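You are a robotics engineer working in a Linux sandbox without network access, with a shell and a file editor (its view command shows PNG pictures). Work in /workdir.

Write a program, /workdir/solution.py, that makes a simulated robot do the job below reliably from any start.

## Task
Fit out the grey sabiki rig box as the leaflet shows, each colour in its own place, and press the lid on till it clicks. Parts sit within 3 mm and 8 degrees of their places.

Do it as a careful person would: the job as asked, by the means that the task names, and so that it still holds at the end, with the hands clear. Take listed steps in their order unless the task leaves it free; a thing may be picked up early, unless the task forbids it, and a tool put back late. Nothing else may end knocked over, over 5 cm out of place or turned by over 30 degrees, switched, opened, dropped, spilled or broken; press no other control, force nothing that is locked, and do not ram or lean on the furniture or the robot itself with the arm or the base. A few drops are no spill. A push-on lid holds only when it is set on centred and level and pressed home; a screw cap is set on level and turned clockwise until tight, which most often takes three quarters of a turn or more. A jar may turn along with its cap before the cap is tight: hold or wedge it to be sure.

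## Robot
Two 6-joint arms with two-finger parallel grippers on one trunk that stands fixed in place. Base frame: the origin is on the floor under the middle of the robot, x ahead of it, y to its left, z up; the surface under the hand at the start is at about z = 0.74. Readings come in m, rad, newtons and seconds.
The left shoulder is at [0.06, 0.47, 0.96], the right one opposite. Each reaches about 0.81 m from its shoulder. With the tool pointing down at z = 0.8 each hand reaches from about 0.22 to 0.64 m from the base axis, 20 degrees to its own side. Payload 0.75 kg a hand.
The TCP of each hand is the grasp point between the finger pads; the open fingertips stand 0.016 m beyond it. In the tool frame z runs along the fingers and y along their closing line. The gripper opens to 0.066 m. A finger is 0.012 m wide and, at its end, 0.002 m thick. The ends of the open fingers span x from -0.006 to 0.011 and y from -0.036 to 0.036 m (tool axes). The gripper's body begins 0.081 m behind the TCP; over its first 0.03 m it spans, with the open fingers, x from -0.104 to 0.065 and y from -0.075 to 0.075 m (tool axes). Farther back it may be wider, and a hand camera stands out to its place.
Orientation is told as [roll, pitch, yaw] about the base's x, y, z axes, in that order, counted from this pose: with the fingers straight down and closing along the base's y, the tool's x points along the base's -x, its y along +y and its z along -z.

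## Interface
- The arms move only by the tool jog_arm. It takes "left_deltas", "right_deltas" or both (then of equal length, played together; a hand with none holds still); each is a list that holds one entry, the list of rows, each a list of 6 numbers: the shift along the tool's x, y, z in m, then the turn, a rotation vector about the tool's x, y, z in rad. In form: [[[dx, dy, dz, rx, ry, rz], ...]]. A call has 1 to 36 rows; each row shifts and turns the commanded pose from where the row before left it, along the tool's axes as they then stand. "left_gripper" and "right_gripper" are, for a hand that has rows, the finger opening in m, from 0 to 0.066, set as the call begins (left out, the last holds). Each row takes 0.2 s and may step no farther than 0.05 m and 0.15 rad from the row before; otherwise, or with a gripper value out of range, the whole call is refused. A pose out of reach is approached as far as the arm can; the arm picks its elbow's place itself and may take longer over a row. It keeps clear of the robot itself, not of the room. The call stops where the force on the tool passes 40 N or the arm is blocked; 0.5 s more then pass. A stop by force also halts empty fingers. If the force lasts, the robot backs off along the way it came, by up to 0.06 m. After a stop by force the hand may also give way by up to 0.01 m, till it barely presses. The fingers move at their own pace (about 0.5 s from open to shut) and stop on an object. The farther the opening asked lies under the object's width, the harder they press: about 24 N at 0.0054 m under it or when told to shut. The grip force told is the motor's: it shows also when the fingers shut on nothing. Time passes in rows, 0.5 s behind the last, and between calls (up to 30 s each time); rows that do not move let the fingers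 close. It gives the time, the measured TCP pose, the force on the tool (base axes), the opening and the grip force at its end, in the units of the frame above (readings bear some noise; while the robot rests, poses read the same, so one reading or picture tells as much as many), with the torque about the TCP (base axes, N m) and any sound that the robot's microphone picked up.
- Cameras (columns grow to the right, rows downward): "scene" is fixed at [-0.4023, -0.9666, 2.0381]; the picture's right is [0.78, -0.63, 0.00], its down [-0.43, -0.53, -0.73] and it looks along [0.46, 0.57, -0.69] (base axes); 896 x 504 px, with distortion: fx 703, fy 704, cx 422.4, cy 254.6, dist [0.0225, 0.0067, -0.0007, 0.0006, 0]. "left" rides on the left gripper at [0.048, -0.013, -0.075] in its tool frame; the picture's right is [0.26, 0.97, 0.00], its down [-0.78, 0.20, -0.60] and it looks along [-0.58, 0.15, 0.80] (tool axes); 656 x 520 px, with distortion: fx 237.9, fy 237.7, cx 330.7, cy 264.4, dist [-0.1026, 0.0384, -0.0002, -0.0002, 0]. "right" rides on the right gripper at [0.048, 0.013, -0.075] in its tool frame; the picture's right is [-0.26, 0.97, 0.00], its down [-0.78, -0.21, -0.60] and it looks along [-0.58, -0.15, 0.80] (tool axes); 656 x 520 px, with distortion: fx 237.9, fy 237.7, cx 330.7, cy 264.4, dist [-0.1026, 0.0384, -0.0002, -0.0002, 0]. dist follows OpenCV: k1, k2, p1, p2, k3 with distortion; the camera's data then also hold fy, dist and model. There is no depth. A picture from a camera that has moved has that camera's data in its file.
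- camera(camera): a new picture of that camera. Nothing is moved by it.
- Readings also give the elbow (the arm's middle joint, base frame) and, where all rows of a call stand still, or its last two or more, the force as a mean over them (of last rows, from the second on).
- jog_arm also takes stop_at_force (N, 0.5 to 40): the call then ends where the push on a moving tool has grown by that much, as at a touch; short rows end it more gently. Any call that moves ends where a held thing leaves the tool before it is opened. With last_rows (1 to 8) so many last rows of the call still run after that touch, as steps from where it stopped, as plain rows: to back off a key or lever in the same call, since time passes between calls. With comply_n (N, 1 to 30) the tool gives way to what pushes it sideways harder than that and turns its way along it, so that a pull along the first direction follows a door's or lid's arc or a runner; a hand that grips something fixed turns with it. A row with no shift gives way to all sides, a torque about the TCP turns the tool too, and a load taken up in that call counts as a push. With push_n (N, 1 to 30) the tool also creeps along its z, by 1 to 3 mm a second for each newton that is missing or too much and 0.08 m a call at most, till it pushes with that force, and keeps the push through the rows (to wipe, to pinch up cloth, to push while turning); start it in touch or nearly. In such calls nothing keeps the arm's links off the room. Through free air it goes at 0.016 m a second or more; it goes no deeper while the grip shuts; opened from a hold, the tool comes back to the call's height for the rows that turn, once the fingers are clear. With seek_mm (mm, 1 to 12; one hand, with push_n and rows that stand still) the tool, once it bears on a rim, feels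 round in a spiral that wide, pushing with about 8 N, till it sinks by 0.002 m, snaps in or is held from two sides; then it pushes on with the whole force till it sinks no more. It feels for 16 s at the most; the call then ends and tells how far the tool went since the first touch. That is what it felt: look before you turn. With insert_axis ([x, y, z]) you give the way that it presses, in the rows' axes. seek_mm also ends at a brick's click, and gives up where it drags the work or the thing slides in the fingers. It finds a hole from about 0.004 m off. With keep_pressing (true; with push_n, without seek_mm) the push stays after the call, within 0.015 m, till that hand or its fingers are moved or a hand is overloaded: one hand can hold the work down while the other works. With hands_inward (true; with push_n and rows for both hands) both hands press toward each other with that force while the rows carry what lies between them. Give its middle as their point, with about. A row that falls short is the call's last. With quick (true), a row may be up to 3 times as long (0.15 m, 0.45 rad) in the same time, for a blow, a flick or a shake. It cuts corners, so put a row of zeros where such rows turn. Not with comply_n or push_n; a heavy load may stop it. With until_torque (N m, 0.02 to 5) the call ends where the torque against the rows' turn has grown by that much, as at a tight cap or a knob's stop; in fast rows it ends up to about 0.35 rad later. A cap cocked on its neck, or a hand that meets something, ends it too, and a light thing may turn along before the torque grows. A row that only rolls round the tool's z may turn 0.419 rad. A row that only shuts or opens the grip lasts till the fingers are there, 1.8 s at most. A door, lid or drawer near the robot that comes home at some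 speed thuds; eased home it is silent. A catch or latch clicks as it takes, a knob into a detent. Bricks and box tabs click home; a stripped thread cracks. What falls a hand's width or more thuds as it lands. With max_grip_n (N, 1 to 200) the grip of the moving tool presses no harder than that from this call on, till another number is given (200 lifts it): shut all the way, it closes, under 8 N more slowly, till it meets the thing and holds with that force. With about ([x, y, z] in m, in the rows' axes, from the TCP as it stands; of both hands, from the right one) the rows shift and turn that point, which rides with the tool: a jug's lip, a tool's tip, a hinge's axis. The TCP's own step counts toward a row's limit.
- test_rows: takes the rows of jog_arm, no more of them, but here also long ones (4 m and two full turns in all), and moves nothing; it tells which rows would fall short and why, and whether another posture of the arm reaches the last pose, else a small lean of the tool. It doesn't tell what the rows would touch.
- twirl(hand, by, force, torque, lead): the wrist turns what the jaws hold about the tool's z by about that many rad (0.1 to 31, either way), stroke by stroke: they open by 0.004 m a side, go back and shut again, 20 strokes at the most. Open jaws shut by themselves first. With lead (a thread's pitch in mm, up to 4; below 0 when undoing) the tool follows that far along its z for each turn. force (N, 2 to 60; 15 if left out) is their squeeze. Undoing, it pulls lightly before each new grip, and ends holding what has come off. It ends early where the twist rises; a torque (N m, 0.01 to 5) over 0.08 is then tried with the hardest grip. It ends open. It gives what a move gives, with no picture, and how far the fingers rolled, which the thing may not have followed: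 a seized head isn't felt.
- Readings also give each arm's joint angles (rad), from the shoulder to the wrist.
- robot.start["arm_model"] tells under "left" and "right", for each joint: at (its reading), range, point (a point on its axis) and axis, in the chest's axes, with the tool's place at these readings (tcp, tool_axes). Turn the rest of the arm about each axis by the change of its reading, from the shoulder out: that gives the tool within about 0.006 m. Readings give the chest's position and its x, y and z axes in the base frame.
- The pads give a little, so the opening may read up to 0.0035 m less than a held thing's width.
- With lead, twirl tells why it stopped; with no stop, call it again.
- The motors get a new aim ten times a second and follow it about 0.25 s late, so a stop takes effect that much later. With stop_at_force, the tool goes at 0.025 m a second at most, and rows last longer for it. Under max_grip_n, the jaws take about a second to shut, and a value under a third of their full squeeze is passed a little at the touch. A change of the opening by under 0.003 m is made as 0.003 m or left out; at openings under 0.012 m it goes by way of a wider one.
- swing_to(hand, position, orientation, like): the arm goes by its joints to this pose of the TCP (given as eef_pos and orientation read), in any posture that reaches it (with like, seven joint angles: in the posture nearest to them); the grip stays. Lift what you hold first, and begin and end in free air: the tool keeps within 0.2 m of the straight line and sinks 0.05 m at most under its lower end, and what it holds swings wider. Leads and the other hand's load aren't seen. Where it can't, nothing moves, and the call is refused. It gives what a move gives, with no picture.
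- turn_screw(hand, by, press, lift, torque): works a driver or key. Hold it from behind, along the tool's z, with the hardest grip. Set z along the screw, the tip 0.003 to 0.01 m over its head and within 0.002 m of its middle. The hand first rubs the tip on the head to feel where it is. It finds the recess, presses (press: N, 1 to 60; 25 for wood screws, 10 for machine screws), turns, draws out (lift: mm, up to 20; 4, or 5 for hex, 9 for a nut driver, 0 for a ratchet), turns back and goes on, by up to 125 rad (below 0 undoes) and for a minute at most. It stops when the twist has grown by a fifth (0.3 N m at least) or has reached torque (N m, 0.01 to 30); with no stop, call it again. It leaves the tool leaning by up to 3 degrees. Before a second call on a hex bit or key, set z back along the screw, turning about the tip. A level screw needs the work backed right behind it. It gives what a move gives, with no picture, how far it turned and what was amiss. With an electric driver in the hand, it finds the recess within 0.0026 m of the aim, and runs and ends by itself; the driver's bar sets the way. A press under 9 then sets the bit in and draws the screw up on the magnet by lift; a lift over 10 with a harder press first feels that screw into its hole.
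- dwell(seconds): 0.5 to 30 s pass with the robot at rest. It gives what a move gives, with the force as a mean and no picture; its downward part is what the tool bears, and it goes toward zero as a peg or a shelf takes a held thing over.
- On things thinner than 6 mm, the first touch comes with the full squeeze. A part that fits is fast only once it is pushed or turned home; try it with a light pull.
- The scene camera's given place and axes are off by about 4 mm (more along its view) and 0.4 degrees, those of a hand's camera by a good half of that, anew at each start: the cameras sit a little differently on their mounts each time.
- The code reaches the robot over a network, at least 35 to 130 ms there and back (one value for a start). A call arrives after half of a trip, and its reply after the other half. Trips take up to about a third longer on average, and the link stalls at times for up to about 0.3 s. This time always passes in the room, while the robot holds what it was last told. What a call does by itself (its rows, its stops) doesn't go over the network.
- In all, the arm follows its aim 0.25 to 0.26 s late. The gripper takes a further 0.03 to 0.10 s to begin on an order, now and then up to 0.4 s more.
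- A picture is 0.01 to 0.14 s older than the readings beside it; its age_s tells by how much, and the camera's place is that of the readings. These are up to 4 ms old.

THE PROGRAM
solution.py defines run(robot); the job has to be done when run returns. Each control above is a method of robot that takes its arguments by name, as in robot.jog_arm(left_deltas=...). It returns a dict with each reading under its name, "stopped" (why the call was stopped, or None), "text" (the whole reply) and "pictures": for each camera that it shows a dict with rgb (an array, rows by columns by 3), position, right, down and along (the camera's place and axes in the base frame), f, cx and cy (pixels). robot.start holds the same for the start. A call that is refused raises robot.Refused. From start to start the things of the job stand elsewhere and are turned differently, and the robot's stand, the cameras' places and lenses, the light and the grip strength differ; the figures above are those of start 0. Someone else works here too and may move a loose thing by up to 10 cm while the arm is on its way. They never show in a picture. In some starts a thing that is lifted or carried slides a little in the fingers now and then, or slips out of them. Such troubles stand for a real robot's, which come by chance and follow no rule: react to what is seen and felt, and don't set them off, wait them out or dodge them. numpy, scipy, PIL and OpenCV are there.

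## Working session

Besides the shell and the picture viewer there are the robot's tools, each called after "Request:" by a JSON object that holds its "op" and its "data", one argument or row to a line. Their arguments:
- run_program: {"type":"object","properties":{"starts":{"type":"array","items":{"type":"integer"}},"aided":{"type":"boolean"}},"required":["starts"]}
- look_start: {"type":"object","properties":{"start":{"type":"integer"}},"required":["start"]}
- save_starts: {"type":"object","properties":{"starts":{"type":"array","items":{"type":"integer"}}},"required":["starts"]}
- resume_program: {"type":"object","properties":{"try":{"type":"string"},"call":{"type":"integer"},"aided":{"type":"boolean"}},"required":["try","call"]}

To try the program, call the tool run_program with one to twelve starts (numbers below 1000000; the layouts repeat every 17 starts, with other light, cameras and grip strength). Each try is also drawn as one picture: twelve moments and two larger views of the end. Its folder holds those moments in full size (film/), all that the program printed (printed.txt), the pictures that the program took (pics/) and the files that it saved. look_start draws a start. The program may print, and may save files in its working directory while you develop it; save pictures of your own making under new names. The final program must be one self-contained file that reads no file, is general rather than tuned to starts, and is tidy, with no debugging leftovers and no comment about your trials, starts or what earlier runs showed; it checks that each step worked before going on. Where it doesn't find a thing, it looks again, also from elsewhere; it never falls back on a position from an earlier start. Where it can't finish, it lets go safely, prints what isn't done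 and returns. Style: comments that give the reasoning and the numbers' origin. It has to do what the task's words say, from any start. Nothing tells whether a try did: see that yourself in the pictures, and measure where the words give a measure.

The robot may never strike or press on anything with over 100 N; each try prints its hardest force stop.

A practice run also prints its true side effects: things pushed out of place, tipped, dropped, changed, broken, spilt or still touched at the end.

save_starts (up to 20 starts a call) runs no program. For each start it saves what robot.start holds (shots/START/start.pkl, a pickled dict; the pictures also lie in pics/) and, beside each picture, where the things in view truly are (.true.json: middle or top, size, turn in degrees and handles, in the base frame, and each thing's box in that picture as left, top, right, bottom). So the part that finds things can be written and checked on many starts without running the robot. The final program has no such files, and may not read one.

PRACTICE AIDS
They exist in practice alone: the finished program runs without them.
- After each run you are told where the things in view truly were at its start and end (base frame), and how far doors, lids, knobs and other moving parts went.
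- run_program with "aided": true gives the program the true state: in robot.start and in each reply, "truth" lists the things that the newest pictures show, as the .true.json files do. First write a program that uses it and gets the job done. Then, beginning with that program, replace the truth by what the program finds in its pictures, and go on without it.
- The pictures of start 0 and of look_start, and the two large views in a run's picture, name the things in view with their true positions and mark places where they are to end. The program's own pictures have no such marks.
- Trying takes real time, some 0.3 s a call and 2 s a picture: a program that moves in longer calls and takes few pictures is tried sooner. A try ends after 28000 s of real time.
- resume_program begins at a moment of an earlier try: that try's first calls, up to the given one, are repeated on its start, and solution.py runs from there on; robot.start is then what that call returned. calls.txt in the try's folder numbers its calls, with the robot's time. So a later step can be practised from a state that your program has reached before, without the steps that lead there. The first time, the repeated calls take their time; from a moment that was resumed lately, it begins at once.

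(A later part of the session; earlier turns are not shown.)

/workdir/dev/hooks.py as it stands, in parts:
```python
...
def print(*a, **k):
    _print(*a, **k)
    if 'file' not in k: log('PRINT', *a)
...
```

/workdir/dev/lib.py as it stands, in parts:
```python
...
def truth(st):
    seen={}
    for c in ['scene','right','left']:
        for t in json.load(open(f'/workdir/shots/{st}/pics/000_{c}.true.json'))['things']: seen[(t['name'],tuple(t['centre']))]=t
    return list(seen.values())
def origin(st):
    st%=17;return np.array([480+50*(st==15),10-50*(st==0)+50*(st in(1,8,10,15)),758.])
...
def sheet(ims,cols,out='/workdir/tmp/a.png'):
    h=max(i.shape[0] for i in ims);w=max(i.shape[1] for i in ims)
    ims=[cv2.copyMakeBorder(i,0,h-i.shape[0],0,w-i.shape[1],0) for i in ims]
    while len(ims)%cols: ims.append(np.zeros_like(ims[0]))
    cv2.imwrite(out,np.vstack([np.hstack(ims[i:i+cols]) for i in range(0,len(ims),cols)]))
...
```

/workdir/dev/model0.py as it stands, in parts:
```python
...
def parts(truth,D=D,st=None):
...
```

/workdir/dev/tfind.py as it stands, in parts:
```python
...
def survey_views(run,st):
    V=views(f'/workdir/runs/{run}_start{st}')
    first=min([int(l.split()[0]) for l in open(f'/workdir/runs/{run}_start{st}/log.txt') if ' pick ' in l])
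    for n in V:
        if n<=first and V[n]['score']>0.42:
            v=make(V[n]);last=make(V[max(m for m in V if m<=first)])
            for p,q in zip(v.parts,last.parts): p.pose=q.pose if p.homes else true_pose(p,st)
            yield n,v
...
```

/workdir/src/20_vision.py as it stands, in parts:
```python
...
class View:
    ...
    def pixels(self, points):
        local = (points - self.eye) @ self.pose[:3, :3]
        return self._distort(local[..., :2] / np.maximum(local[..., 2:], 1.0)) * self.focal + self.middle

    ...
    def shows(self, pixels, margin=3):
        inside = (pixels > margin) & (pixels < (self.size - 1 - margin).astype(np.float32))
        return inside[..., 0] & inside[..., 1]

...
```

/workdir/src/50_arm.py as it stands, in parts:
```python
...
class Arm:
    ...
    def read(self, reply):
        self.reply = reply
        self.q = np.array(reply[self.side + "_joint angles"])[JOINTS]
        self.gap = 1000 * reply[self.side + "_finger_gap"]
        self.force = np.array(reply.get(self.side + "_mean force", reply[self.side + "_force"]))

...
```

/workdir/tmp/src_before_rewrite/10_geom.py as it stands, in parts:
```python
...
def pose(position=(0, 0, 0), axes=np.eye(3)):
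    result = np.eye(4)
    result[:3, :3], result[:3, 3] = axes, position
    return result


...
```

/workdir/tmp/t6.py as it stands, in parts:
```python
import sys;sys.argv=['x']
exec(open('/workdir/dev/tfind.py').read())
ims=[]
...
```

```bash
cd /workdir && cat src/85_work.py
```

```text
# ------------------------------------------------------------------ taking

def in_place(part):
    """Within the task's 3 mm and 8 degrees, less what the camera may be off."""
    if part.pose is None or part.host is not None and part.host.pose is None:
        return False
    distance, angle = part.error(part.pose, part.place)
    return distance < 2.7 and angle < 7


def clear_of(terrain, tool, opening, height):
    """The tool's pose raised till the fingers stand this high over all that is near them."""
    return raised(tool, max(height - terrain.room(tool[None], finger_points(opening, 0), 5)[0], 0))


def approach(bench, part):
    """Bring open fingers above a grip on the part. Returns the route, the arm and the grip's number."""
    choice = None
    for _ in range(6):
        if part.pose is None and not bench.find(part):
            raise Setback("it is nowhere to be seen")
        route = Route(part, bench.arms, bench.terrain(part))
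        choice = route.pick(bench.working, choice)
        if choice is None:
            raise Setback("the fingers have no room around it")
        arm, grip = choice
        for height in (28, 5):
            planned = part.pose
            goal = planned @ part.grips[grip]
            opening = rate(arm, route.terrain, goal[None], part.widths[grip])[1][0]
            if not opening:
                break
            above = clear_of(bench.terrain(), goal, opening, height)
            if height > 10:
                bench.travel(arm, above, opening)
            else:
                bench.check(arm, arm.land(above, opening=opening))
            view = bench.look(arm)
            if not bench.see(view, part, (0, 1.5, 2, part.footing), (0, 6, 10, part.footing)):
                bench.find(part, view)
                break
            if part.ambiguous:
                part.pose, part.ambiguous = tell_apart(view, part, bench.around(part), part.pose, part.footing).pose, False
            distance, angle = part.error(part.pose, planned)
            if distance > height / 2 or angle > height:
                break
            # Wide open fingers need no second look from close by.
            if height < 10 or opening - part.widths[grip] > 9 and distance < 2 and angle < 3:
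                return route, arm, grip
    raise Setback("it is never where it was last seen")


def take(bench, part):
    """Shut the fingers on the part and find out how it sits in them. Returns the route and the arm."""
    route, arm, grip = approach(bench, part)
    goal, width, opening = part.pose @ part.grips[grip], part.widths[grip], arm.gap
    above = clear_of(bench.terrain(), goal, opening, 5)
    bench.check(arm, arm.land(above, then=line(above, goal, 3.5)))
    if arm.miss(goal, TIPS)[1] > 4.5:
        bench.check(arm, arm.shift(raised(above, 10)))
        raise Setback("a finger came down on something")
    arm.set_fingers(0, max_grip_n=part.squeeze)
    gap = arm.gap
    if not max(width - 4.5, 0.6) < gap < width + 2.5:
        arm.set_fingers(opening)
        bench.check(arm, arm.shift(raised(above, 10)))
        part.lose()
        raise Setback(f"the fingers shut to {gap:.1f} mm on {width:.1f} mm")

    # Between sides that differ by 2 mm, as the carton's do, the opening decides better than any picture.
    for alike in part.look_alikes(part.pose):
        other = width + 2 * (np.abs(goal[:3, 1] @ alike[:3, :3]) - np.abs(goal[:3, 1] @ part.pose[:3, :3])) @ part.half
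        if part.axis is None and abs(other - gap) < abs(width - gap) - 1:
            part.pose, width = alike, other
    planned = inverse(part.pose) @ goal

    # The pads centre the part and square it up; along them it stays as the picture shows it.
    bench.see(bench.look(arm), part, (0, 1, 3, (max(part.footing[0], 1), part.footing[1])))
    slid = inverse(arm.tool) @ part.pose @ planned @ pose(PAD)
    in_plane = pose(slid[:3, 3] * [1, 0, 1], rotation(rotvec(slid) * Y))
    arm.load = Load(part, in_plane @ pose(-PAD) @ inverse(planned), width, gap)
    return route, arm


# ------------------------------------------------------------------ placing

# Where the camera says a part is lined up and yet it sits on a rim, these shifts (mm) are tried in turn.
GROPING = [step()] * 3 + [step(*(1.3 * level(angle))[:2]) for angle in (0, 180, 90, 270)]


class Slid(Exception):
    """The part has moved so far in the fingers that the plan has to be made anew."""


class Setting:
    """Sets the part that an arm holds into a berth."""

    def __init__(self, bench, arm, route, berth, final):
        self.bench, self.arm, self.route, self.berth = bench, arm, route, berth
        self.load, self.part, self.planned = arm.load, arm.load.part, arm.load.pose
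        self.host = self.part.host if final else None
        self.spare = self.part.spare if final else 0
        self.seat = inverse(self.host.pose) @ berth.pose if self.host else berth.pose

    @property
    def target(self):
        """The berth's pose; a round part keeps the spin that it has."""
        target = self.host.pose @ self.seat if self.host else self.seat
        return self.part.twin_nearest(target, self.arm.tool @ self.load.pose)

    def tool_at(self, offset):
        return nudged(self.target, offset) @ inverse(self.load.pose)

    def miss(self, offset):
        """How far the part's underside is from a step of the way: sideways, and in height."""
        corners = self.part.half * np.array(list(itertools.product((-1, 1), repeat=3)))
        underside = corners[np.argsort(corners @ self.target[2, :3])[:4]]
        return self.arm.miss(self.tool_at(offset), carry(self.load.pose, underside))

    def look(self):
        view = self.bench.look(self.arm)
        self.bench.see_load(self.arm, view)
        if self.host:
            self.bench.see(view, self.host, (0, 0.5, 0.5, LEVEL))
        distance, angle = self.part.error(self.load.pose, self.planned)
        if distance > 6 or angle > 6:
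            raise Slid

    def hover(self):
        """Arrive high enough that neither the arm's error nor a slip on the way makes the part touch."""
        tool = nudged(self.berth.pose, self.berth.way[0] + step(z=13)) @ inverse(self.load.pose)
        room = self.route.terrain.room(tool[None], self.arm.load_points(), 5)[0]
        self.bench.travel(self.arm, raised(tool, max(8 - room, 0)))
        self.look()

    def line_up(self):
        """Rehearse the way down to just above the rim, so that the arm's sag there is known."""
        entry = self.berth.way[0]
        for _ in range(2):
            self.bench.check(self.arm, self.arm.land(self.tool_at(entry)))
            self.look()
            sideways, height = self.miss(entry)
            if sideways < 1.5 and abs(height) < 2:
                break

    def lowest(self):
        """How low the fingers can take the part, and how far they can open there."""
        for height in np.r_[-0.5, np.arange(0.5, self.spare + 1)]:
            tool = self.tool_at(step(z=max(height, 0)))
            opening = rate(self.arm, self.route.terrain, tool[None], self.load.width)[1][0]
            if opening:
                return height, opening
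        return self.spare - 0.5, opening_for(self.load.width, FITS[-1][0])

    def passes(self, offset):
        """Whether the part has got down to a step of the way, if need be after a light rub on what it met."""
        # The box's lowest rib is 6 mm high, so a part that is under 4.7 mm has passed them all.
        # On the bare board there is nothing to pass: a part that stops early just sits lower in the fingers.
        slack = max(2.4, min(4.7, self.berth.depth - 2) - offset[2]) if self.berth.depth else 8
        short = self.miss(offset)[1]
        if short > slack:
            touching = offset + step(z=short - 2)
            ring = [self.tool_at(touching + step(*(1.6 * level(angle))[:2])) for angle in range(0, 405, 45)]
            self.bench.check(self.arm, self.arm.follow(ring + line(self.tool_at(touching), self.tool_at(offset + step(z=-1)), 2)))
        return self.miss(offset)[1] <= slack

    def go_in(self, height, aside):
        arm = self.arm
        way = [offset + aside for offset in self.berth.down_to(height)]
        tools = [self.tool_at(offset) for offset in way]
        for number in range(1, len(way)):
            path = line(tools[number - 1], tools[number], 1.3 if way[number][2] > self.berth.depth - 9 else 2.5)
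            self.bench.check(arm, arm.land(tools[0], then=path) if number == 1 else arm.follow(path))
            if not self.passes(way[number]):
                self.bench.check(arm, arm.shift(tools[0], pace=4))
                return False
        return True

    def let_go(self, opening):
        arm, part, bench = self.arm, self.part, self.bench
        part.pose, part.footing = self.target, SLOTTED if self.berth.depth else LEVEL
        arm.set_fingers(opening)
        arm.load = None
        bench.check(arm, arm.shift(clear_of(bench.terrain(), arm.tool, opening, 15), pace=4))
        confirm(bench, part, bench.look(arm))

    def carry_out(self):
        """Returns whether the part went in."""
        self.hover()
        for number, aside in enumerate(GROPING):
            if number:
                self.line_up()
            height, opening = self.lowest()
            if self.go_in(height, aside):
                self.let_go(opening)
                return True
        return False


def confirm(bench, part, view):
    """See that a part sits where it should and not on a rim; if it does not seem to, look again from elsewhere."""
    expected, footing = part.pose, part.footing
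    guesses = [(0, 1, 1.5, footing)] + [(height, 1.5, 3, PERCHED) for height in (6, 12, 18)] + [(0, 5, 10, PERCHED)]
    if bench.see(view, part, *guesses) and part.footing == footing and part.error(part.pose, expected)[0] < 2.5:
        return
    part.pose = expected
    view = bench.look_at(expected[:3, 3] - 20 * X, 125) or view
    if not bench.see(view, part, *guesses) and not bench.find(part, view):
        part.pose, part.footing = expected, footing     # it was felt to go all the way down, and it lies nowhere else


def put_aside(bench, arm):
    """Lay the load on the bare board just as it is held."""
    part, terrain = arm.load.part, bench.terrain()
    points = np.vstack([arm.load_points(), finger_points(opening_for(arm.load.width, 7), 0), BODY_POINTS])
    tools = np.array([pose(spot_at - (arm.tool @ arm.load.pose)[:3, 3] + 100 * Z) @ arm.tool for spot_at, _ in terrain.free_spots()])
    tools[:, 2, 3] += 2 - terrain.room(tools, points, 5)
    tool = tools[(posture_cost(arm, tools).clip(0, 99) + tools[:, 2, 3] / 10).argmin()]
    bench.travel(arm, tool)
    arm.set_fingers(opening_for(arm.load.width, 7))
    part.pose, arm.load = arm.tool @ arm.load.pose, None
    bench.check(arm, arm.shift(raised(arm.tool, 50)))
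    part.lose()


def empty_hands(bench):
    for arm in bench.arms:
        if arm.load:
            put_aside(bench, arm)


def put(bench, arm, route):
    """Set the load in its place, or where it can be taken with a better grip."""
    for _ in range(5):
        choice = route.berth_for(arm)
        if choice is None:
            break
        try:
            if Setting(bench, arm, route, *choice).carry_out():
                return
            route.rule_out(choice[0])
        except Slid:
            continue
    raise Setback("it does not go in as it is held")


def fit(bench, part):
    """Bring a part to its place. Returns whether it is seen to be there."""
    setbacks = 0
    for _ in range(9):
        if in_place(part) or setbacks > 3 or part.host is not None and not in_place(part.host):
            break
        try:
            empty_hands(bench)
            route, arm = take(bench, part)
            put(bench, arm, route)
        except (Setback, bench.robot.Refused) as setback:
            print(f"{part.name}: {setback}")
            setbacks += 1
    return in_place(part)


# ------------------------------------------------------------------ the job

def pressing_pose(bench, point):
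    """The arm and the tool's pose that set the shut fingertips on a point, leaning no more than the reach asks."""
    tools = products(spins(Z, 24), np.array([turn(lean * DEG * Y) for lean in range(-50, 51, 5)])) @ pose(axes=TOOL_DOWN)
    lower_edge = np.where(tools[:, 2, :1] > 0, (-1.2, 0, 15.7), (8.8, 0, 15.7))
    tools[:, :3, 3] = point - np.einsum("nij,nj->ni", tools[:, :3, :3], lower_edge)
    costs = np.array([rate(arm, bench.terrain(), pose(8 * Z) @ tools, 0)[0] + 0.15 * (arm is not bench.working)
                      for arm in bench.arms])
    if not np.isfinite(costs.min()):
        raise Setback("the lid's handle is out of reach")
    side, number = np.unravel_index(costs.argmin(), costs.shape)
    return bench.arms[side], tools[number]


def press_home(bench, lid):
    """Press on the lid's handle, harder and harder till it clicks: in the middle, and if need be toward each end."""
    for y in (0, 25, -25):
        arm, touching = pressing_pose(bench, carry(lid.pose, (0, y, lid.half[2])))
        bench.travel(arm, raised(touching, 15), 0)
        bench.look(arm)
        bench.check(arm, arm.land(raised(touching, -2)))
        # The robot stops a push at 40 N, but only a moment later: the last step gets to about 45 N.
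        for force in (10, 15, 20, 25, 30, 34, 37, 50):
            off_the_handle = np.linalg.norm(arm.miss(touching, TIPS)) > 12
            if off_the_handle or arm.heard("snap", "click") or arm.bear_down(force):
                break
        clicked = arm.heard("snap", "click")
        bench.check(arm, arm.shift(raised(touching, 25), pace=4))
        if clicked:
            return bench.see(bench.look(arm), lid, (0, 1, 1, (1, 1))) and in_place(lid)
    return False


def do_job(bench):
    """Returns the names of what is not done."""
    bench.get_ready()
    bench.survey()
    *contents, lid = bench.parts
    for part in contents:
        fit(bench, part)
    view = bench.look_at((-40, 0), 150)
    for part in contents:
        if view and in_place(part):
            match = fit_body(view, part, bench.around(part), resting(1, 2, SLOTTED), view.hand)
            if match.count > 60 and match.score < 0.15:
                part.lose()
    undone = [part.name for part in contents if not fit(bench, part)]
    if undone or not fit(bench, lid):
        return undone + [lid.name]
    return [] if press_home(bench, lid) else ["the lid's click"]


def run(robot):
    bench = Bench(robot)
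    try:
        undone = do_job(bench)
        print("Not done: " + ", ".join(undone) if undone else "The box is fitted out and shut.")
    except (Setback, robot.Refused) as setback:
        print(f"Not done: {setback}")
    for _ in range(3):
        try:
            empty_hands(bench)
            bench.park()
            return
        except (Setback, robot.Refused) as setback:
            print(f"The hands are not clear yet: {setback}")
```

```bash
cd /workdir && cat dev/hooks.py dev/lib.py dev/ed.py dev/lg.sh dev/tfind.py dev/show.py dev/e2.py; ls dev runs | head -120 | tr '\n' ' '
```

```text
# ================================================================== development only
import sys, pickle as _pk, time as _tm, traceback as _tb
np.set_printoptions(suppress=True, linewidth=220, precision=2)
_LOG = open('log.txt', 'w'); _REC = {'looks': [], 'sends': []}; _ST = {'n': 0, 't': 0, 'truth': {}, 'bench': None}
def log(*a):
    print('%4d %6.1f' % (_ST['n'], _ST['t']), *a, file=_LOG, flush=True)
def _dump():
    _pk.dump(_REC, open('rec.pkl', 'wb'))
def _fmt(d): return '(%s | %s)' % (' '.join('%.1f' % x for x in d[:3]), ' '.join('%.1f' % x for x in d[3:] / DEG))
class _Proxy:
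    def __init__(s, r):
        s._r = r; s.start = r.start; s.Refused = r.Refused; s._see(r.start)
    def _see(s, rep):
        _ST['t'] = rep.get('t', _ST['t'])
        tr = rep.get('truth') or []
        for t in (tr['things'] if isinstance(tr, dict) else tr):
            _ST['truth'][t['name']] = t
    def __getattr__(s, k):
        def f(**kw):
            rep = getattr(s._r, k)(**kw); _ST['n'] += 1; s._see(rep)
            if rep.get('stopped'): log('STOPPED', rep['stopped'])
            for line in rep.get('text', '').split('\n'):
                if any(w in line for w in ('sound', 'click', 'thud', 'heard', 'crack')): log('SOUND', line)
            return rep
        return f
def _wrap(cls, name, after):
    old = getattr(cls, name) if cls else globals()[name]
    def new(*a, **k):
        r = old(*a, **k); after(r, *a, **k); return r
    if cls: setattr(cls, name, new)
    else: globals()[name] = new
_send = Arm.send
def _send2(s, aims, opening=None, **o):
    q0, a0, t0 = s.q.copy(), s.aim.copy(), _ST['t']
    r = _send(s, aims, opening, **o)
    _REC['sends'].append(dict(n=_ST['n'], side=s.side, q0=q0, a0=a0, aims=np.array(aims), q=s.q.copy(), sag=s.sag.copy(), t0=t0, t=_ST['t'], o=o, opening=opening, load=s.load and s.load.part.name,
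                              reply={k: v for k, v in s.reply.items() if k not in ('pictures', 'truth')}))
    return r
Arm.send = _send2
def _after_follow(r, s, tools, learn=False, **k):
    log('    ' + ('land ' if learn else 'move '), s.side[0], 'at', s.tool[:3, 3].round(1), 'off', _fmt(difference(s.tool, tools[-1])), 'lag', (1e3 * (s.q - s.links.joints(s.aim))).round().astype(int), 'sag', (1e3 * s.sag).round().astype(int), 'F', s.reply[s.side + '_force'], 'gap %.1f' % s.gap)
    _ST['goal'] = tools[-1]
_wrap(Arm, 'follow', _after_follow)
_wrap(Arm, 'set_fingers', lambda r, s, o, **k: log('    fingers', s.side[0], '%.1f -> %.1f' % (o, s.gap), 'N', s.reply[s.side + '_finger_force'], k))
_wrap(Bench, 'travel', lambda r, b, s, goal, *a, **k: log('  travel', s.side[0], goal[:3, 3].round(), 'z', goal[:3, 2], 'q', s.q))
_fc = fit_camera; _FC = []
def fit_camera(*a, **k):
    m = _fc(*a, **k); _FC.append(m.score); return m
_look = Bench.look
def _look2(b, arm):
    T0 = arm.tool; _FC.clear(); v = _look(b, arm); v.score = max(_FC); _ST['bench'] = b
    log('   look', arm.side[0], 'score %.2f' % v.score, '*' * (len(_FC) - 1), 'news', _fmt(difference(arm.tool, T0)), 'off', _fmt(difference(arm.tool, _ST['goal'])))
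    v.rec = dict(n=_ST['n'], side=arm.side, pose=v.pose, tool=arm.tool, gap=arm.gap, load=arm.load and arm.load.part.name, which=arm.load and int(arm.load.part.name == 'short divider' and arm.load.part.berth.pose[1, 3] < 0), in_hand=arm.load and arm.load.pose, score=v.score,
                 parts=[(p.name, p.pose) for p in b.parts], easel=[f.pose for f in b.fixtures[1:]], mount=arm.mount, q=arm.q.copy())
    _REC['looks'].append(v.rec)
    return v
Bench.look = _look2
_fb = fit_body; _FB = []
def fit_body(*a, **k):
    m = _fb(*a, **k); _FB.append('%.2f/%d' % (m.score, m.count)); return m
_see = Bench.see
def _see2(b, v, p, *c, **k):
    P = p.pose; _FB.clear(); r = _see(b, v, p, *c, **k)
    log('   see', p.name, r, *_FB, 'moved', _fmt(difference(p.pose, P)), 'at', p.pose[:3, 3].round(1), p.footing)
    if hasattr(v, 'rec'): v.rec['parts'] = [(p.name, p.pose) for p in b.parts]
    return r
Bench.see = _see2
_sl = Bench.see_load
def _sl2(b, arm, v):
    L = arm.load; P = L.seat; _FB.clear(); r = _sl(b, arm, v)
    log('   load', r, *_FB, 'SLIPPED' if L.seat is not P else '', 'from seat', _fmt(difference(L.pose, P)), 'at', (arm.tool @ L.pose)[:3, 3].round(1)); v.rec['in_hand'] = L.pose
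    return r
Bench.see_load = _sl2
_wrap(Bench, 'fit_mount', lambda r, b, arm: log('mount', arm.side, arm.mount[:3, 3]))
_wrap(Bench, 'sort_winders', lambda r, b, v, w: log('winders', ''.join(p.name[0] for p in sorted([p for p in b.parts if 'winder' in p.name], key=lambda p: p.pose[1, 3])) == 'ybrpgot', [(p.name[:3], int(p.pose[1, 3])) for p in b.parts if 'winder' in p.name]))
_wrap(Route, 'pick', lambda r, s, *a: log(' pick', s.part.name, r and (r[0].side, int(r[1]), float(s.part.widths[r[1]]))))
_wrap(Route, 'berth_for', lambda r, s, *a: log(' berth', r and (r[0].pose[:3, 3].round(1), r[1])))
_wrap(Setting, 'passes', lambda r, s, o, *a, **k: log('   passes', _fmt(o), r, 'part off', _fmt(difference(s.arm.tool @ s.load.pose, s.target))))
def _pp(T): return 'None' if T is None else '%s z%s x%s' % (T[:3, 3].round(1), T[:3, 2].round(2), T[:3, 0].round(2))
_wrap(None, 'search', lambda r, v, p, o, t, ti, b: r is not b and log('   search', p.name, '%.2f' % r.score, _pp(r.pose), r.footing))
_ta = tell_apart
def tell_apart(v, p, o, w, f):
    _FB.clear(); r = _ta(v, p, o, w, f)
    if len(_FB) > 1 and sys._getframe(1).f_code.co_name != 'search': log('   apart', p.name, *_FB, 'label %.2f' % label_vote(v, p, r.pose), 'turned %.0f' % p.error(r.pose, w)[1])
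    return r
_wrap(Arm, 'bear_down', lambda r, s, f: log('    bear', f, s.tool[:3, 3].round(1), 'z', s.tool[:3, 2], 'F', s.force, 'M', s.reply.get(s.side + '_moment'), 'lag', (1e3 * (s.q - s.links.joints(s.aim))).round().astype(int)))
_wrap(Setting, 'go_in', lambda r, s, h, a: log('  GO_IN', s.part.name, r, 'height', h, 'final' if s.spare or s.berth.pose[2, 3] else ''))
_wrap(Setting, 'line_up', lambda r, s: log('  lined up', r, 'part off', _fmt(difference(s.arm.tool @ s.load.pose, s.target))))
def _after_fit(r, b, p, *a):
    if _ST.get(id(p)) == id(p.pose): return
    _ST[id(p)] = id(p.pose)
    log('== FIT', p.name, r, None if p.pose is None or p.host is not None and p.host.pose is None else _fmt(difference(p.pose, p.twin_nearest(p.place, p.pose)))); _dump()
_wrap(None, 'fit', _after_fit)
_print = print
def print(*a, **k):
    _print(*a, **k)
    if 'file' not in k: log('PRINT', *a)
def true_find(b, part, view=None):
    T = _ST['truth']
    if part.name == 'lid': part.pose = pose((-25, -255, 23)); return
    if part.name not in T: raise Setback('no truth')
    ref = _ST['origin']; t = T[part.name]
    R = rotation(Z * (t['yaw'] + 90) * DEG)
    if t['tilt'] > 45: R = rotation(Z * t['yaw'] * DEG) @ rotation(X * np.pi / 2)
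    part.pose = pose(1000 * np.array(t['centre']) - ref, R)
_run = run
def run(robot):
    robot = _Proxy(robot)
    key = tuple(robot.start['left_eef_pos']); st = _STARTS.get(key); _ST['start'] = st
    if st is not None: _ST['origin'] = np.array([480 + 50 * (st == 15), 10 - 50 * (st == 0) + 50 * (st in (1, 8, 10, 15)), 758.])
    try:
        globals().get('experiment', _run)(robot)
    except Exception:
        log(_tb.format_exc()); _print(_tb.format_exc()[-600:])
    finally:
        log('END'); _dump()
import os
os.environ['OMP_NUM_THREADS']='1';os.environ['OPENBLAS_NUM_THREADS']='1'
import sys,pickle,json,glob,time
for f in sorted(glob.glob('/workdir/src/*.py')): exec(compile(open(f).read(),f,'exec'))
np.set_printoptions(suppress=True,linewidth=200,precision=2)
def draw(view,edges,sc=2,g=0.7,im=None,col=(0,255,0)):
    if im is None: im=(cv2.resize(view.rgb[:,:,::-1]/255,None,fx=sc,fy=sc,interpolation=cv2.INTER_CUBIC).clip(0,1)**g*255).astype(np.uint8)
    for u in view.pixels(edges.points): 
        x,y=np.round((u+.5)*sc-.5).astype(int);im[max(y,0):y+min(sc,2),max(x,0):x+min(sc,2)]=col
    return im
def truth(st):
    seen={}
    for c in ['scene','right','left']:
        for t in json.load(open(f'/workdir/shots/{st}/pics/000_{c}.true.json'))['things']: seen[(t['name'],tuple(t['centre']))]=t
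    return list(seen.values())
def origin(st):
    st%=17;return np.array([480+50*(st==15),10-50*(st==0)+50*(st in(1,8,10,15)),758.])
def start(st): return pickle.load(open(f'/workdir/shots/{st}/start.pkl','rb'))
def sheet(ims,cols,out='/workdir/tmp/a.png'):
    h=max(i.shape[0] for i in ims);w=max(i.shape[1] for i in ims)
    ims=[cv2.copyMakeBorder(i,0,h-i.shape[0],0,w-i.shape[1],0) for i in ims]
    while len(ims)%cols: ims.append(np.zeros_like(ims[0]))
    cv2.imwrite(out,np.vstack([np.hstack(ims[i:i+cols]) for i in range(0,len(ims),cols)]))
def offline(run,st,n=-1):
    """A bench in the recorded state of a look, with ideal calibration."""
    class R: pass
    r=R();r.start=start(st%17);b=Bench(r);rec=pickle.load(open(f'/workdir/runs/{run}_start{st}/rec.pkl','rb'))['looks']
    rec=rec[n] if n<0 else [x for x in rec if x['n']<=n][-1]
    for a in b.arms: a.calibration=Calibration(a.links,pose(origin(st)),a.q)
    b.fixtures+=[Body(EASEL,T) for T in rec['easel']];b.ground=Terrain(b.fixtures)
    for p,(_,T) in zip(b.parts,rec['parts']): p.pose=T
    return b
def sub(path, old, new, count=1):
    s=open(path).read(); assert old in s, (path, old); open(path,'w').write(s.replace(old,new,count))
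def between(path, a, b, new):
    s=open(path).read(); i=s.index(a); j=s.index(b,i) if b else len(s); open(path,'w').write(s[:i]+new+s[j:])
G,V,K,P,A,L,F,B,W=['/workdir/src/'+n+'.py' for n in('10_geom','20_vision','30_kit','40_parts','50_arm','60_plan','70_find','80_bench','85_work')];H='/workdir/dev/hooks.py'
#!/bin/bash
# lg.sh run start from to [pattern]
awk -v a=$3 -v b=$4 '$1+0>=a && $1+0<=b && $1 ~ /^[0-9]+$/' /workdir/runs/$1_start$2/log.txt | grep -E "${5:-.}" | cut -c1-230 | sed -E 's/  */ /g; s/np\.(int|float)64//g; s/^ ?([0-9]+) [0-9.]+ /\1 /; s/-0\.0/0/g; s/\b0\.0\b/0/g; s/\[ /[/g'
# true and false scores of the search in the recorded survey views: tfind.py key run:start ...
import sys;ARGS=sys.argv[1:];sys.argv=['x']
exec(open('/workdir/dev/show.py').read())
def true_pose(p,st):
    if p.name=='lid': return pose((-25,-255,23)) if st%17!=14 else pose((-126,-279,23),rotation(Z*np.pi/2))
    t={t['name']:t for t in truth(st%17)}[p.name];R=rotation(Z*(t['yaw']+90)*DEG)
    if t['tilt']>45: R=rotation(Z*t['yaw']*DEG)@rotation(X*np.pi/2)
    return p.righted(pose(np.array(t['centre'])*1000-origin(st),R))
def survey_views(run,st):
    V=views(f'/workdir/runs/{run}_start{st}')
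    first=min([int(l.split()[0]) for l in open(f'/workdir/runs/{run}_start{st}/log.txt') if ' pick ' in l])
    for n in V:
        if n<=first and V[n]['score']>0.42:
            v=make(V[n]);last=make(V[max(m for m in V if m<=first)])
            for p,q in zip(v.parts,last.parts): p.pose=q.pose if p.homes else true_pose(p,st)
            yield n,v
if __name__=='__main__' and ARGS:
  for a in ARGS[1:]:
    run,st=a.split(':');st=int(st)
    for n,v in survey_views(run,st):
        for p in v.parts:
            if p.homes or ARGS[0] not in p.name: continue
            T=p.pose;others=v.fix+[q for q in v.parts if q is not p and (q.homes or q.name=='lid')]
            ter=Terrain(others);ti=Tints(v,others);vis=len(Edges(v,[p],others,shun=v.hand));out=[]
            for outline,where,footing in all_guesses(v,p,ter,ti):
                m=fit_body(v,Body(p.shape,where),others,resting(3,8,footing),v.hand)
                d=np.linalg.norm(m.pose[:3,3]-T[:3,3])
                if m.score+outline>0.6 or d<5: out.append('%s%.2f+%.2f/%d'%('T' if d<5 else 'f',outline,m.score,m.count))
            s=search(v,p,others,ter,ti,Sighting())
            if out or vis>60: print(st,n,p.name[:6],'vis',vis,' '.join(out),'=>',s.pose is not None and '%.2f %s'%(s.score,'OK' if np.linalg.norm(s.pose[:3,3]-T[:3,3])<5 else 'FALSE'),flush=True)
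# show.py run start n[,n..] [scale] [crop]: pictures with the believed edges
exec(open('/workdir/dev/lib.py').read())
def load_view(folder,rec):
    fs=sorted(glob.glob(f'{folder}/pics/*_{rec["side"]}.png'));R=rec
    return fs
def views(folder):
    R=pickle.load(open(folder+'/rec.pkl','rb'))['looks'];out={}
    for side in('left','right'):
        fs=sorted(glob.glob(f'{folder}/pics/*_{side}.png'),key=lambda f:int(f.split('/')[-1].split('_')[0]))[3:]
        for f,r in zip(fs,[r for r in R if r['side']==side]): r['file']=f;out[r['n']]=r
    return out
def make(r):
    j=json.load(open(r['file'][:-3]+'json'));j['rgb']=cv2.imread(r['file'])[:,:,::-1];v=View(j);v.pose=r['pose']
    parts=[p for g in leaflet_steps() for p in g]
    for p,(n,T) in zip(parts,r['parts']): p.pose=T
    v.load=None
    if r['load']:
        c=[p for p in parts if p.name==r['load']];held=r['tool']@r['in_hand']
        v.load=c[r.get('which') or 0] if len(c)>1 else c[0];v.load.pose=held
    v.fingers=[Body(sh,r['tool']@pose(s*r['gap']/2*Y)) for s,sh in FINGERS.items()];v.hand=v.fingers
    v.parts=parts;v.fix=[Body(kit_shape())]+[Body(EASEL,T) for T in r['easel']];v.rec=r
    return v
if __name__=='__main__' and len(sys.argv)>3:
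    V=views(f'/workdir/runs/{sys.argv[1]}_start{sys.argv[2]}');sc=float(sys.argv[4]) if len(sys.argv)>4 else 1
    crop=list(map(int,sys.argv[5].split(','))) if len(sys.argv)>5 else [0,0,656,520];ims=[];plain=len(sys.argv)>6
    for n in map(int,sys.argv[3].split(',')):
        v=make(V[n]);P=[p for p in v.parts if p.pose is not None]
        im=(cv2.resize(v.rgb[:,:,::-1]/255,None,fx=sc,fy=sc,interpolation=cv2.INTER_CUBIC).clip(0,1)**.75*255).astype(np.uint8)
        for bodies,others,col in(() if plain else((v.fix[:1],P,(0,255,0)),(P,v.fix,(255,0,255)))):
            for u in v.pixels(Edges(v,bodies,others,3000,shun=v.fingers).points): x,y=np.round((u+.5)*sc-.5).astype(int);im[y:y+1+(sc>2.5),x:x+1+(sc>2.5)]=col
        im=im[int(crop[1]*sc):int(crop[3]*sc),int(crop[0]*sc):int(crop[2]*sc)].copy();cv2.putText(im,str(n),(5,18),0,.6,(0,255,255),1);ims.append(im)
    sheet(ims,max(1,min(len(ims),int(1500//ims[0].shape[1]))))
PLAN={0:['snap carton','lid'],3:['green bead tube','lid'],4:['pink bead tube','lid'],16:['green bead tube','lid'],14:['purple winder','lid'],8:['long divider','lid'],
      9:['short divider','lid'],10:['sinker rack','16 mm sinker','14 mm sinker'],11:['red winder','yellow winder','lid'],12:['snap carton','pink bead tube','lid'],13:['lid'],15:['teal winder','lid']}
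def experiment(robot):
    b=Bench(robot);b.get_ready();b.survey()
    for p in b.parts:
        if p.name in PLAN.get(_ST['start'],[]): fit(b,p)
    if in_place(b.parts[-1]): log('PRESSED',press_home(b,b.parts[-1]))
    b.park()
dev: D.json armdata.py build.py cam.py conf.py e1.py e2.py e3.py ed.py fake.py far.py fitD.py fitF.py hooks.py kin.py lg.sh lib.py model0.py ortho.py ov.py pairs.py reg.py show.py tfind.py tmc.py tplan.py util.py  runs: 002_start1 003_start5 004_start13 004_start16 004_start2 004_start5 005_start13 005_start16 006_start13 006_start16 007_start13 008_start13 009_start0 009_start1 009_start13 009_start14 009_start15 009_start16 009_start2 009_start3 009_start4 009_start5 009_start6 009_start7 010_start13 010_start2 010_start4 010_start5 011_start13 011_start5 012_start0 012_start10 012_start11 012_start12 012_start13 012_start14 012_start15 012_start16 012_start3 012_start4 012_start8 012_start9 013_start102 013_start103 013_start104 013_start105 013_start106 013_start107 013_start108 013_start109 013_start110 013_start116 013_start117 013_start118 
```

```bash
cd /workdir && cp -r src /workdir/tmp/src_013 && (python3 dev/tfind.py rack 013:102 013:103 013:104 013:105 013:106 013:107 > tmp/f1.txt & python3 dev/tfind.py rack 013:108 013:109 013:110 013:116 013:117 013:118 > tmp/f2.txt; wait; cat tmp/f1.txt tmp/f2.txt | cut -c1-150); python3 - <<'E'
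exec(open('/workdir/dev/lib.py').read())
for st in range(17):
    T={t['name']:t for t in truth(st)}
    print(st,[(k[:4],(np.array(T[k]['centre'])*1000-origin(st))[:2].round().astype(int).tolist()) for k in ('sinker rack','snap carton','pink bead tube','green bead tube') if k in T])
E
```

```text
102 17 sinker vis 358 T0.29+0.58/339 f0.24+0.45/325 f0.23+0.47/347 f0.48+0.45/325 T0.48+0.58/343 T0.43+0.85/338 => 1.37 OK
102 19 sinker vis 0 f0.40+0.27/152 f0.38+0.26/152 f0.38+0.27/152 => False
103 12 sinker vis 64  => False
103 17 sinker vis 365 T0.24+0.66/360 f0.23+0.46/349 T0.37+0.66/360 => 1.24 OK
104 17 sinker vis 308 T0.37+0.78/307 f0.35+0.47/298 f0.28+0.41/301 => 1.18 OK
105 12 sinker vis 23 f0.47+0.21/215 f0.37+0.29/205 => False
105 14 sinker vis 0 f0.41+0.20/327 => False
105 32 sinker vis 0 f0.17+0.48/232 f0.40+0.23/273 => 0.86 FALSE
105 17 sinker vis 260 f0.47+0.21/293 f0.42+0.38/336 => False
105 19 sinker vis 14 f0.55+0.26/147 f0.47+0.27/155 f0.46+0.25/152 => False
105 23 sinker vis 0 f0.61+0.19/197 f0.60+0.24/202 f0.57+0.26/217 => False
105 29 sinker vis 0 f0.43+0.37/248 f0.41+0.24/255 f0.40+0.25/256 => False
106 17 sinker vis 312 T0.48+0.55/278 f0.43+0.63/256 f0.39+0.48/181 T0.46+0.54/280 f0.42+0.37/305 => 1.26 OK
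106 19 sinker vis 13 f0.44+0.26/150 f0.41+0.27/143 => False
107 12 sinker vis 172  => False
107 17 sinker vis 321 f0.45+0.56/292 T0.44+0.63/323 T0.37+0.63/323 => 1.29 OK
107 19 sinker vis 0 f0.54+0.26/143 f0.52+0.26/145 f0.47+0.28/151 => False
108 12 sinker vis 207  => False
108 17 sinker vis 319 f0.50+0.55/291 T0.46+0.81/320 f0.35+0.47/275 T0.43+0.60/324 f0.37+0.48/322 f0.31+0.45/328 => 1.26 OK
108 19 sinker vis 40 f0.43+0.27/150 f0.42+0.28/135 f0.42+0.30/144 => False
109 12 sinker vis 263 f0.32+0.45/290 T0.32+0.62/259 f0.30+0.32/298 => 1.27 OK
109 17 sinker vis 266 f0.41+0.30/91 f0.41+0.32/89 f0.30+0.30/71 f0.37+0.29/152 f0.30+0.34/149 => False
110 12 sinker vis 193 f0.27+0.37/58 => False
110 32 sinker vis 0 f0.20+0.47/231 f0.20+0.47/244 => 0.92 FALSE
110 17 sinker vis 303  => False
110 19 sinker vis 0 f0.56+0.20/168 f0.52+0.22/162 f0.44+0.27/144 => False
110 29 sinker vis 0 f0.41+0.26/239 f0.40+0.22/240 f0.39+0.22/241 => False
116 12 sinker vis 9 f0.42+0.23/241 f0.41+0.23/243 => False
116 32 sinker vis 0 f0.16+0.48/225 f0.16+0.48/238 f0.15+0.46/212 => 0.88 FALSE
116 17 sinker vis 369 T0.37+0.57/366 f0.37+0.50/336 f0.30+0.36/379 T0.36+0.57/366 f0.35+0.47/135 f0.31+0.33/146 => 1.16 OK
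116 23 sinker vis 0 f0.49+0.16/256 f0.46+0.18/254 f0.46+0.16/250 => False
117 12 sinker vis 207  => False
117 32 sinker vis 0 f0.15+0.48/236 => 0.86 FALSE
117 17 sinker vis 302 f0.41+0.23/273 => False
117 19 sinker vis 0 f0.44+0.18/157 f0.43+0.26/151 f0.42+0.25/152 => False
117 29 sinker vis 0 f0.45+0.29/250 f0.41+0.21/246 => False
118 17 sinker vis 370 T0.27+0.64/359 f0.27+0.54/331 T0.23+0.25/360 => 1.15 OK
118 19 sinker vis 0 f0.45+0.23/160 f0.45+0.23/164 f0.42+0.25/156 => False
0 [('sink', [-157, 71]), ('snap', [160, -254]), ('pink', [-137, -228]), ('gree', [82, -117])]
1 [('sink', [-140, 75]), ('snap', [87, -104]), ('pink', [-108, -224]), ('gree', [-162, -222])]
2 [('sink', [-152, 30]), ('snap', [-112, -167]), ('pink', [93, 50]), ('gree', [-160, -181])]
3 [('sink', [-162, 42]), ('snap', [-150, -124]), ('pink', [-92, -96]), ('gree', [135, -225])]
4 [('sink', [-153, 53]), ('snap', [-164, -251]), ('pink', [130, -87]), ('gree', [131, -268])]
5 [('sink', [-140, 75]), ('snap', [-127, -189]), ('pink', [-88, -56]), ('gree', [100, -19])]
6 [('sink', [-129, 65]), ('snap', [-112, -213]), ('pink', [-122, -91]), ('gree', [126, -235])]
7 [('sink', [-92, 10]), ('snap', [-129, -258]), ('pink', [-123, -125]), ('gree', [-163, -107])]
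8 [('sink', [-140, 75]), ('snap', [-149, -143]), ('pink', [84, 41]), ('gree', [-156, -188])]
9 [('sink', [-100, 52]), ('snap', [-95, -40]), ('pink', [-104, -230]), ('gree', [-130, -163])]
10 [('sink', [-158, 74]), ('snap', [-137, -176]), ('pink', [-85, -51]), ('gree', [122, -268])]
11 [('sink', [-161, 43]), ('snap', [-128, -263]), ('pink', [-128, -97]), ('gree', [-145, -200])]
12 [('sink', [-99, 49]), ('snap', [87, -57]), ('pink', [-108, -134]), ('gree', [-127, -234])]
13 [('sink', [-140, 75]), ('snap', [-115, -278]), ('pink', [-92, 53]), ('gree', [-116, -169])]
14 [('sink', [-140, 75]), ('snap', [-139, -97]), ('pink', [-96, 77]), ('gree', [-145, -143])]
15 [('sink', [-140, 75]), ('snap', [-112, -205]), ('pink', [-83, 13]), ('gree', [-111, -153])]
16 [('sink', [-140, 75]), ('snap', [-124, -232]), ('pink', [-122, -118]), ('gree', [135, -154])]
```

```bash
cd /workdir && cat > tmp/t1.py <<'E'
import sys;sys.argv=['x']
exec(open('/workdir/dev/tfind.py').read())
ims=[]
for st in (102,103,104,105,106,107,108,109,110,116,117,118):
    for n,v in survey_views('013',st):
        if n not in (12,17): continue
        p=v.parts[0]
        c=v.pixels(p.pose[:3,3][None])[0].astype(int)
        if not v.shows(c[None],-20)[0]: continue
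        im=cv2.getRectSubPix(v.rgb[:,:,::-1].astype(np.uint8),(150,110),(float(c[0]),float(c[1])))
        im=cv2.resize(im,None,fx=1.7,fy=1.7,interpolation=cv2.INTER_CUBIC);cv2.putText(im,f'{st}:{n} {c}',(3,14),0,.45,(0,255,255),1);ims.append(im)
sheet(ims,6)
E
python3 tmp/t1.py
```

```text
(no output)
```

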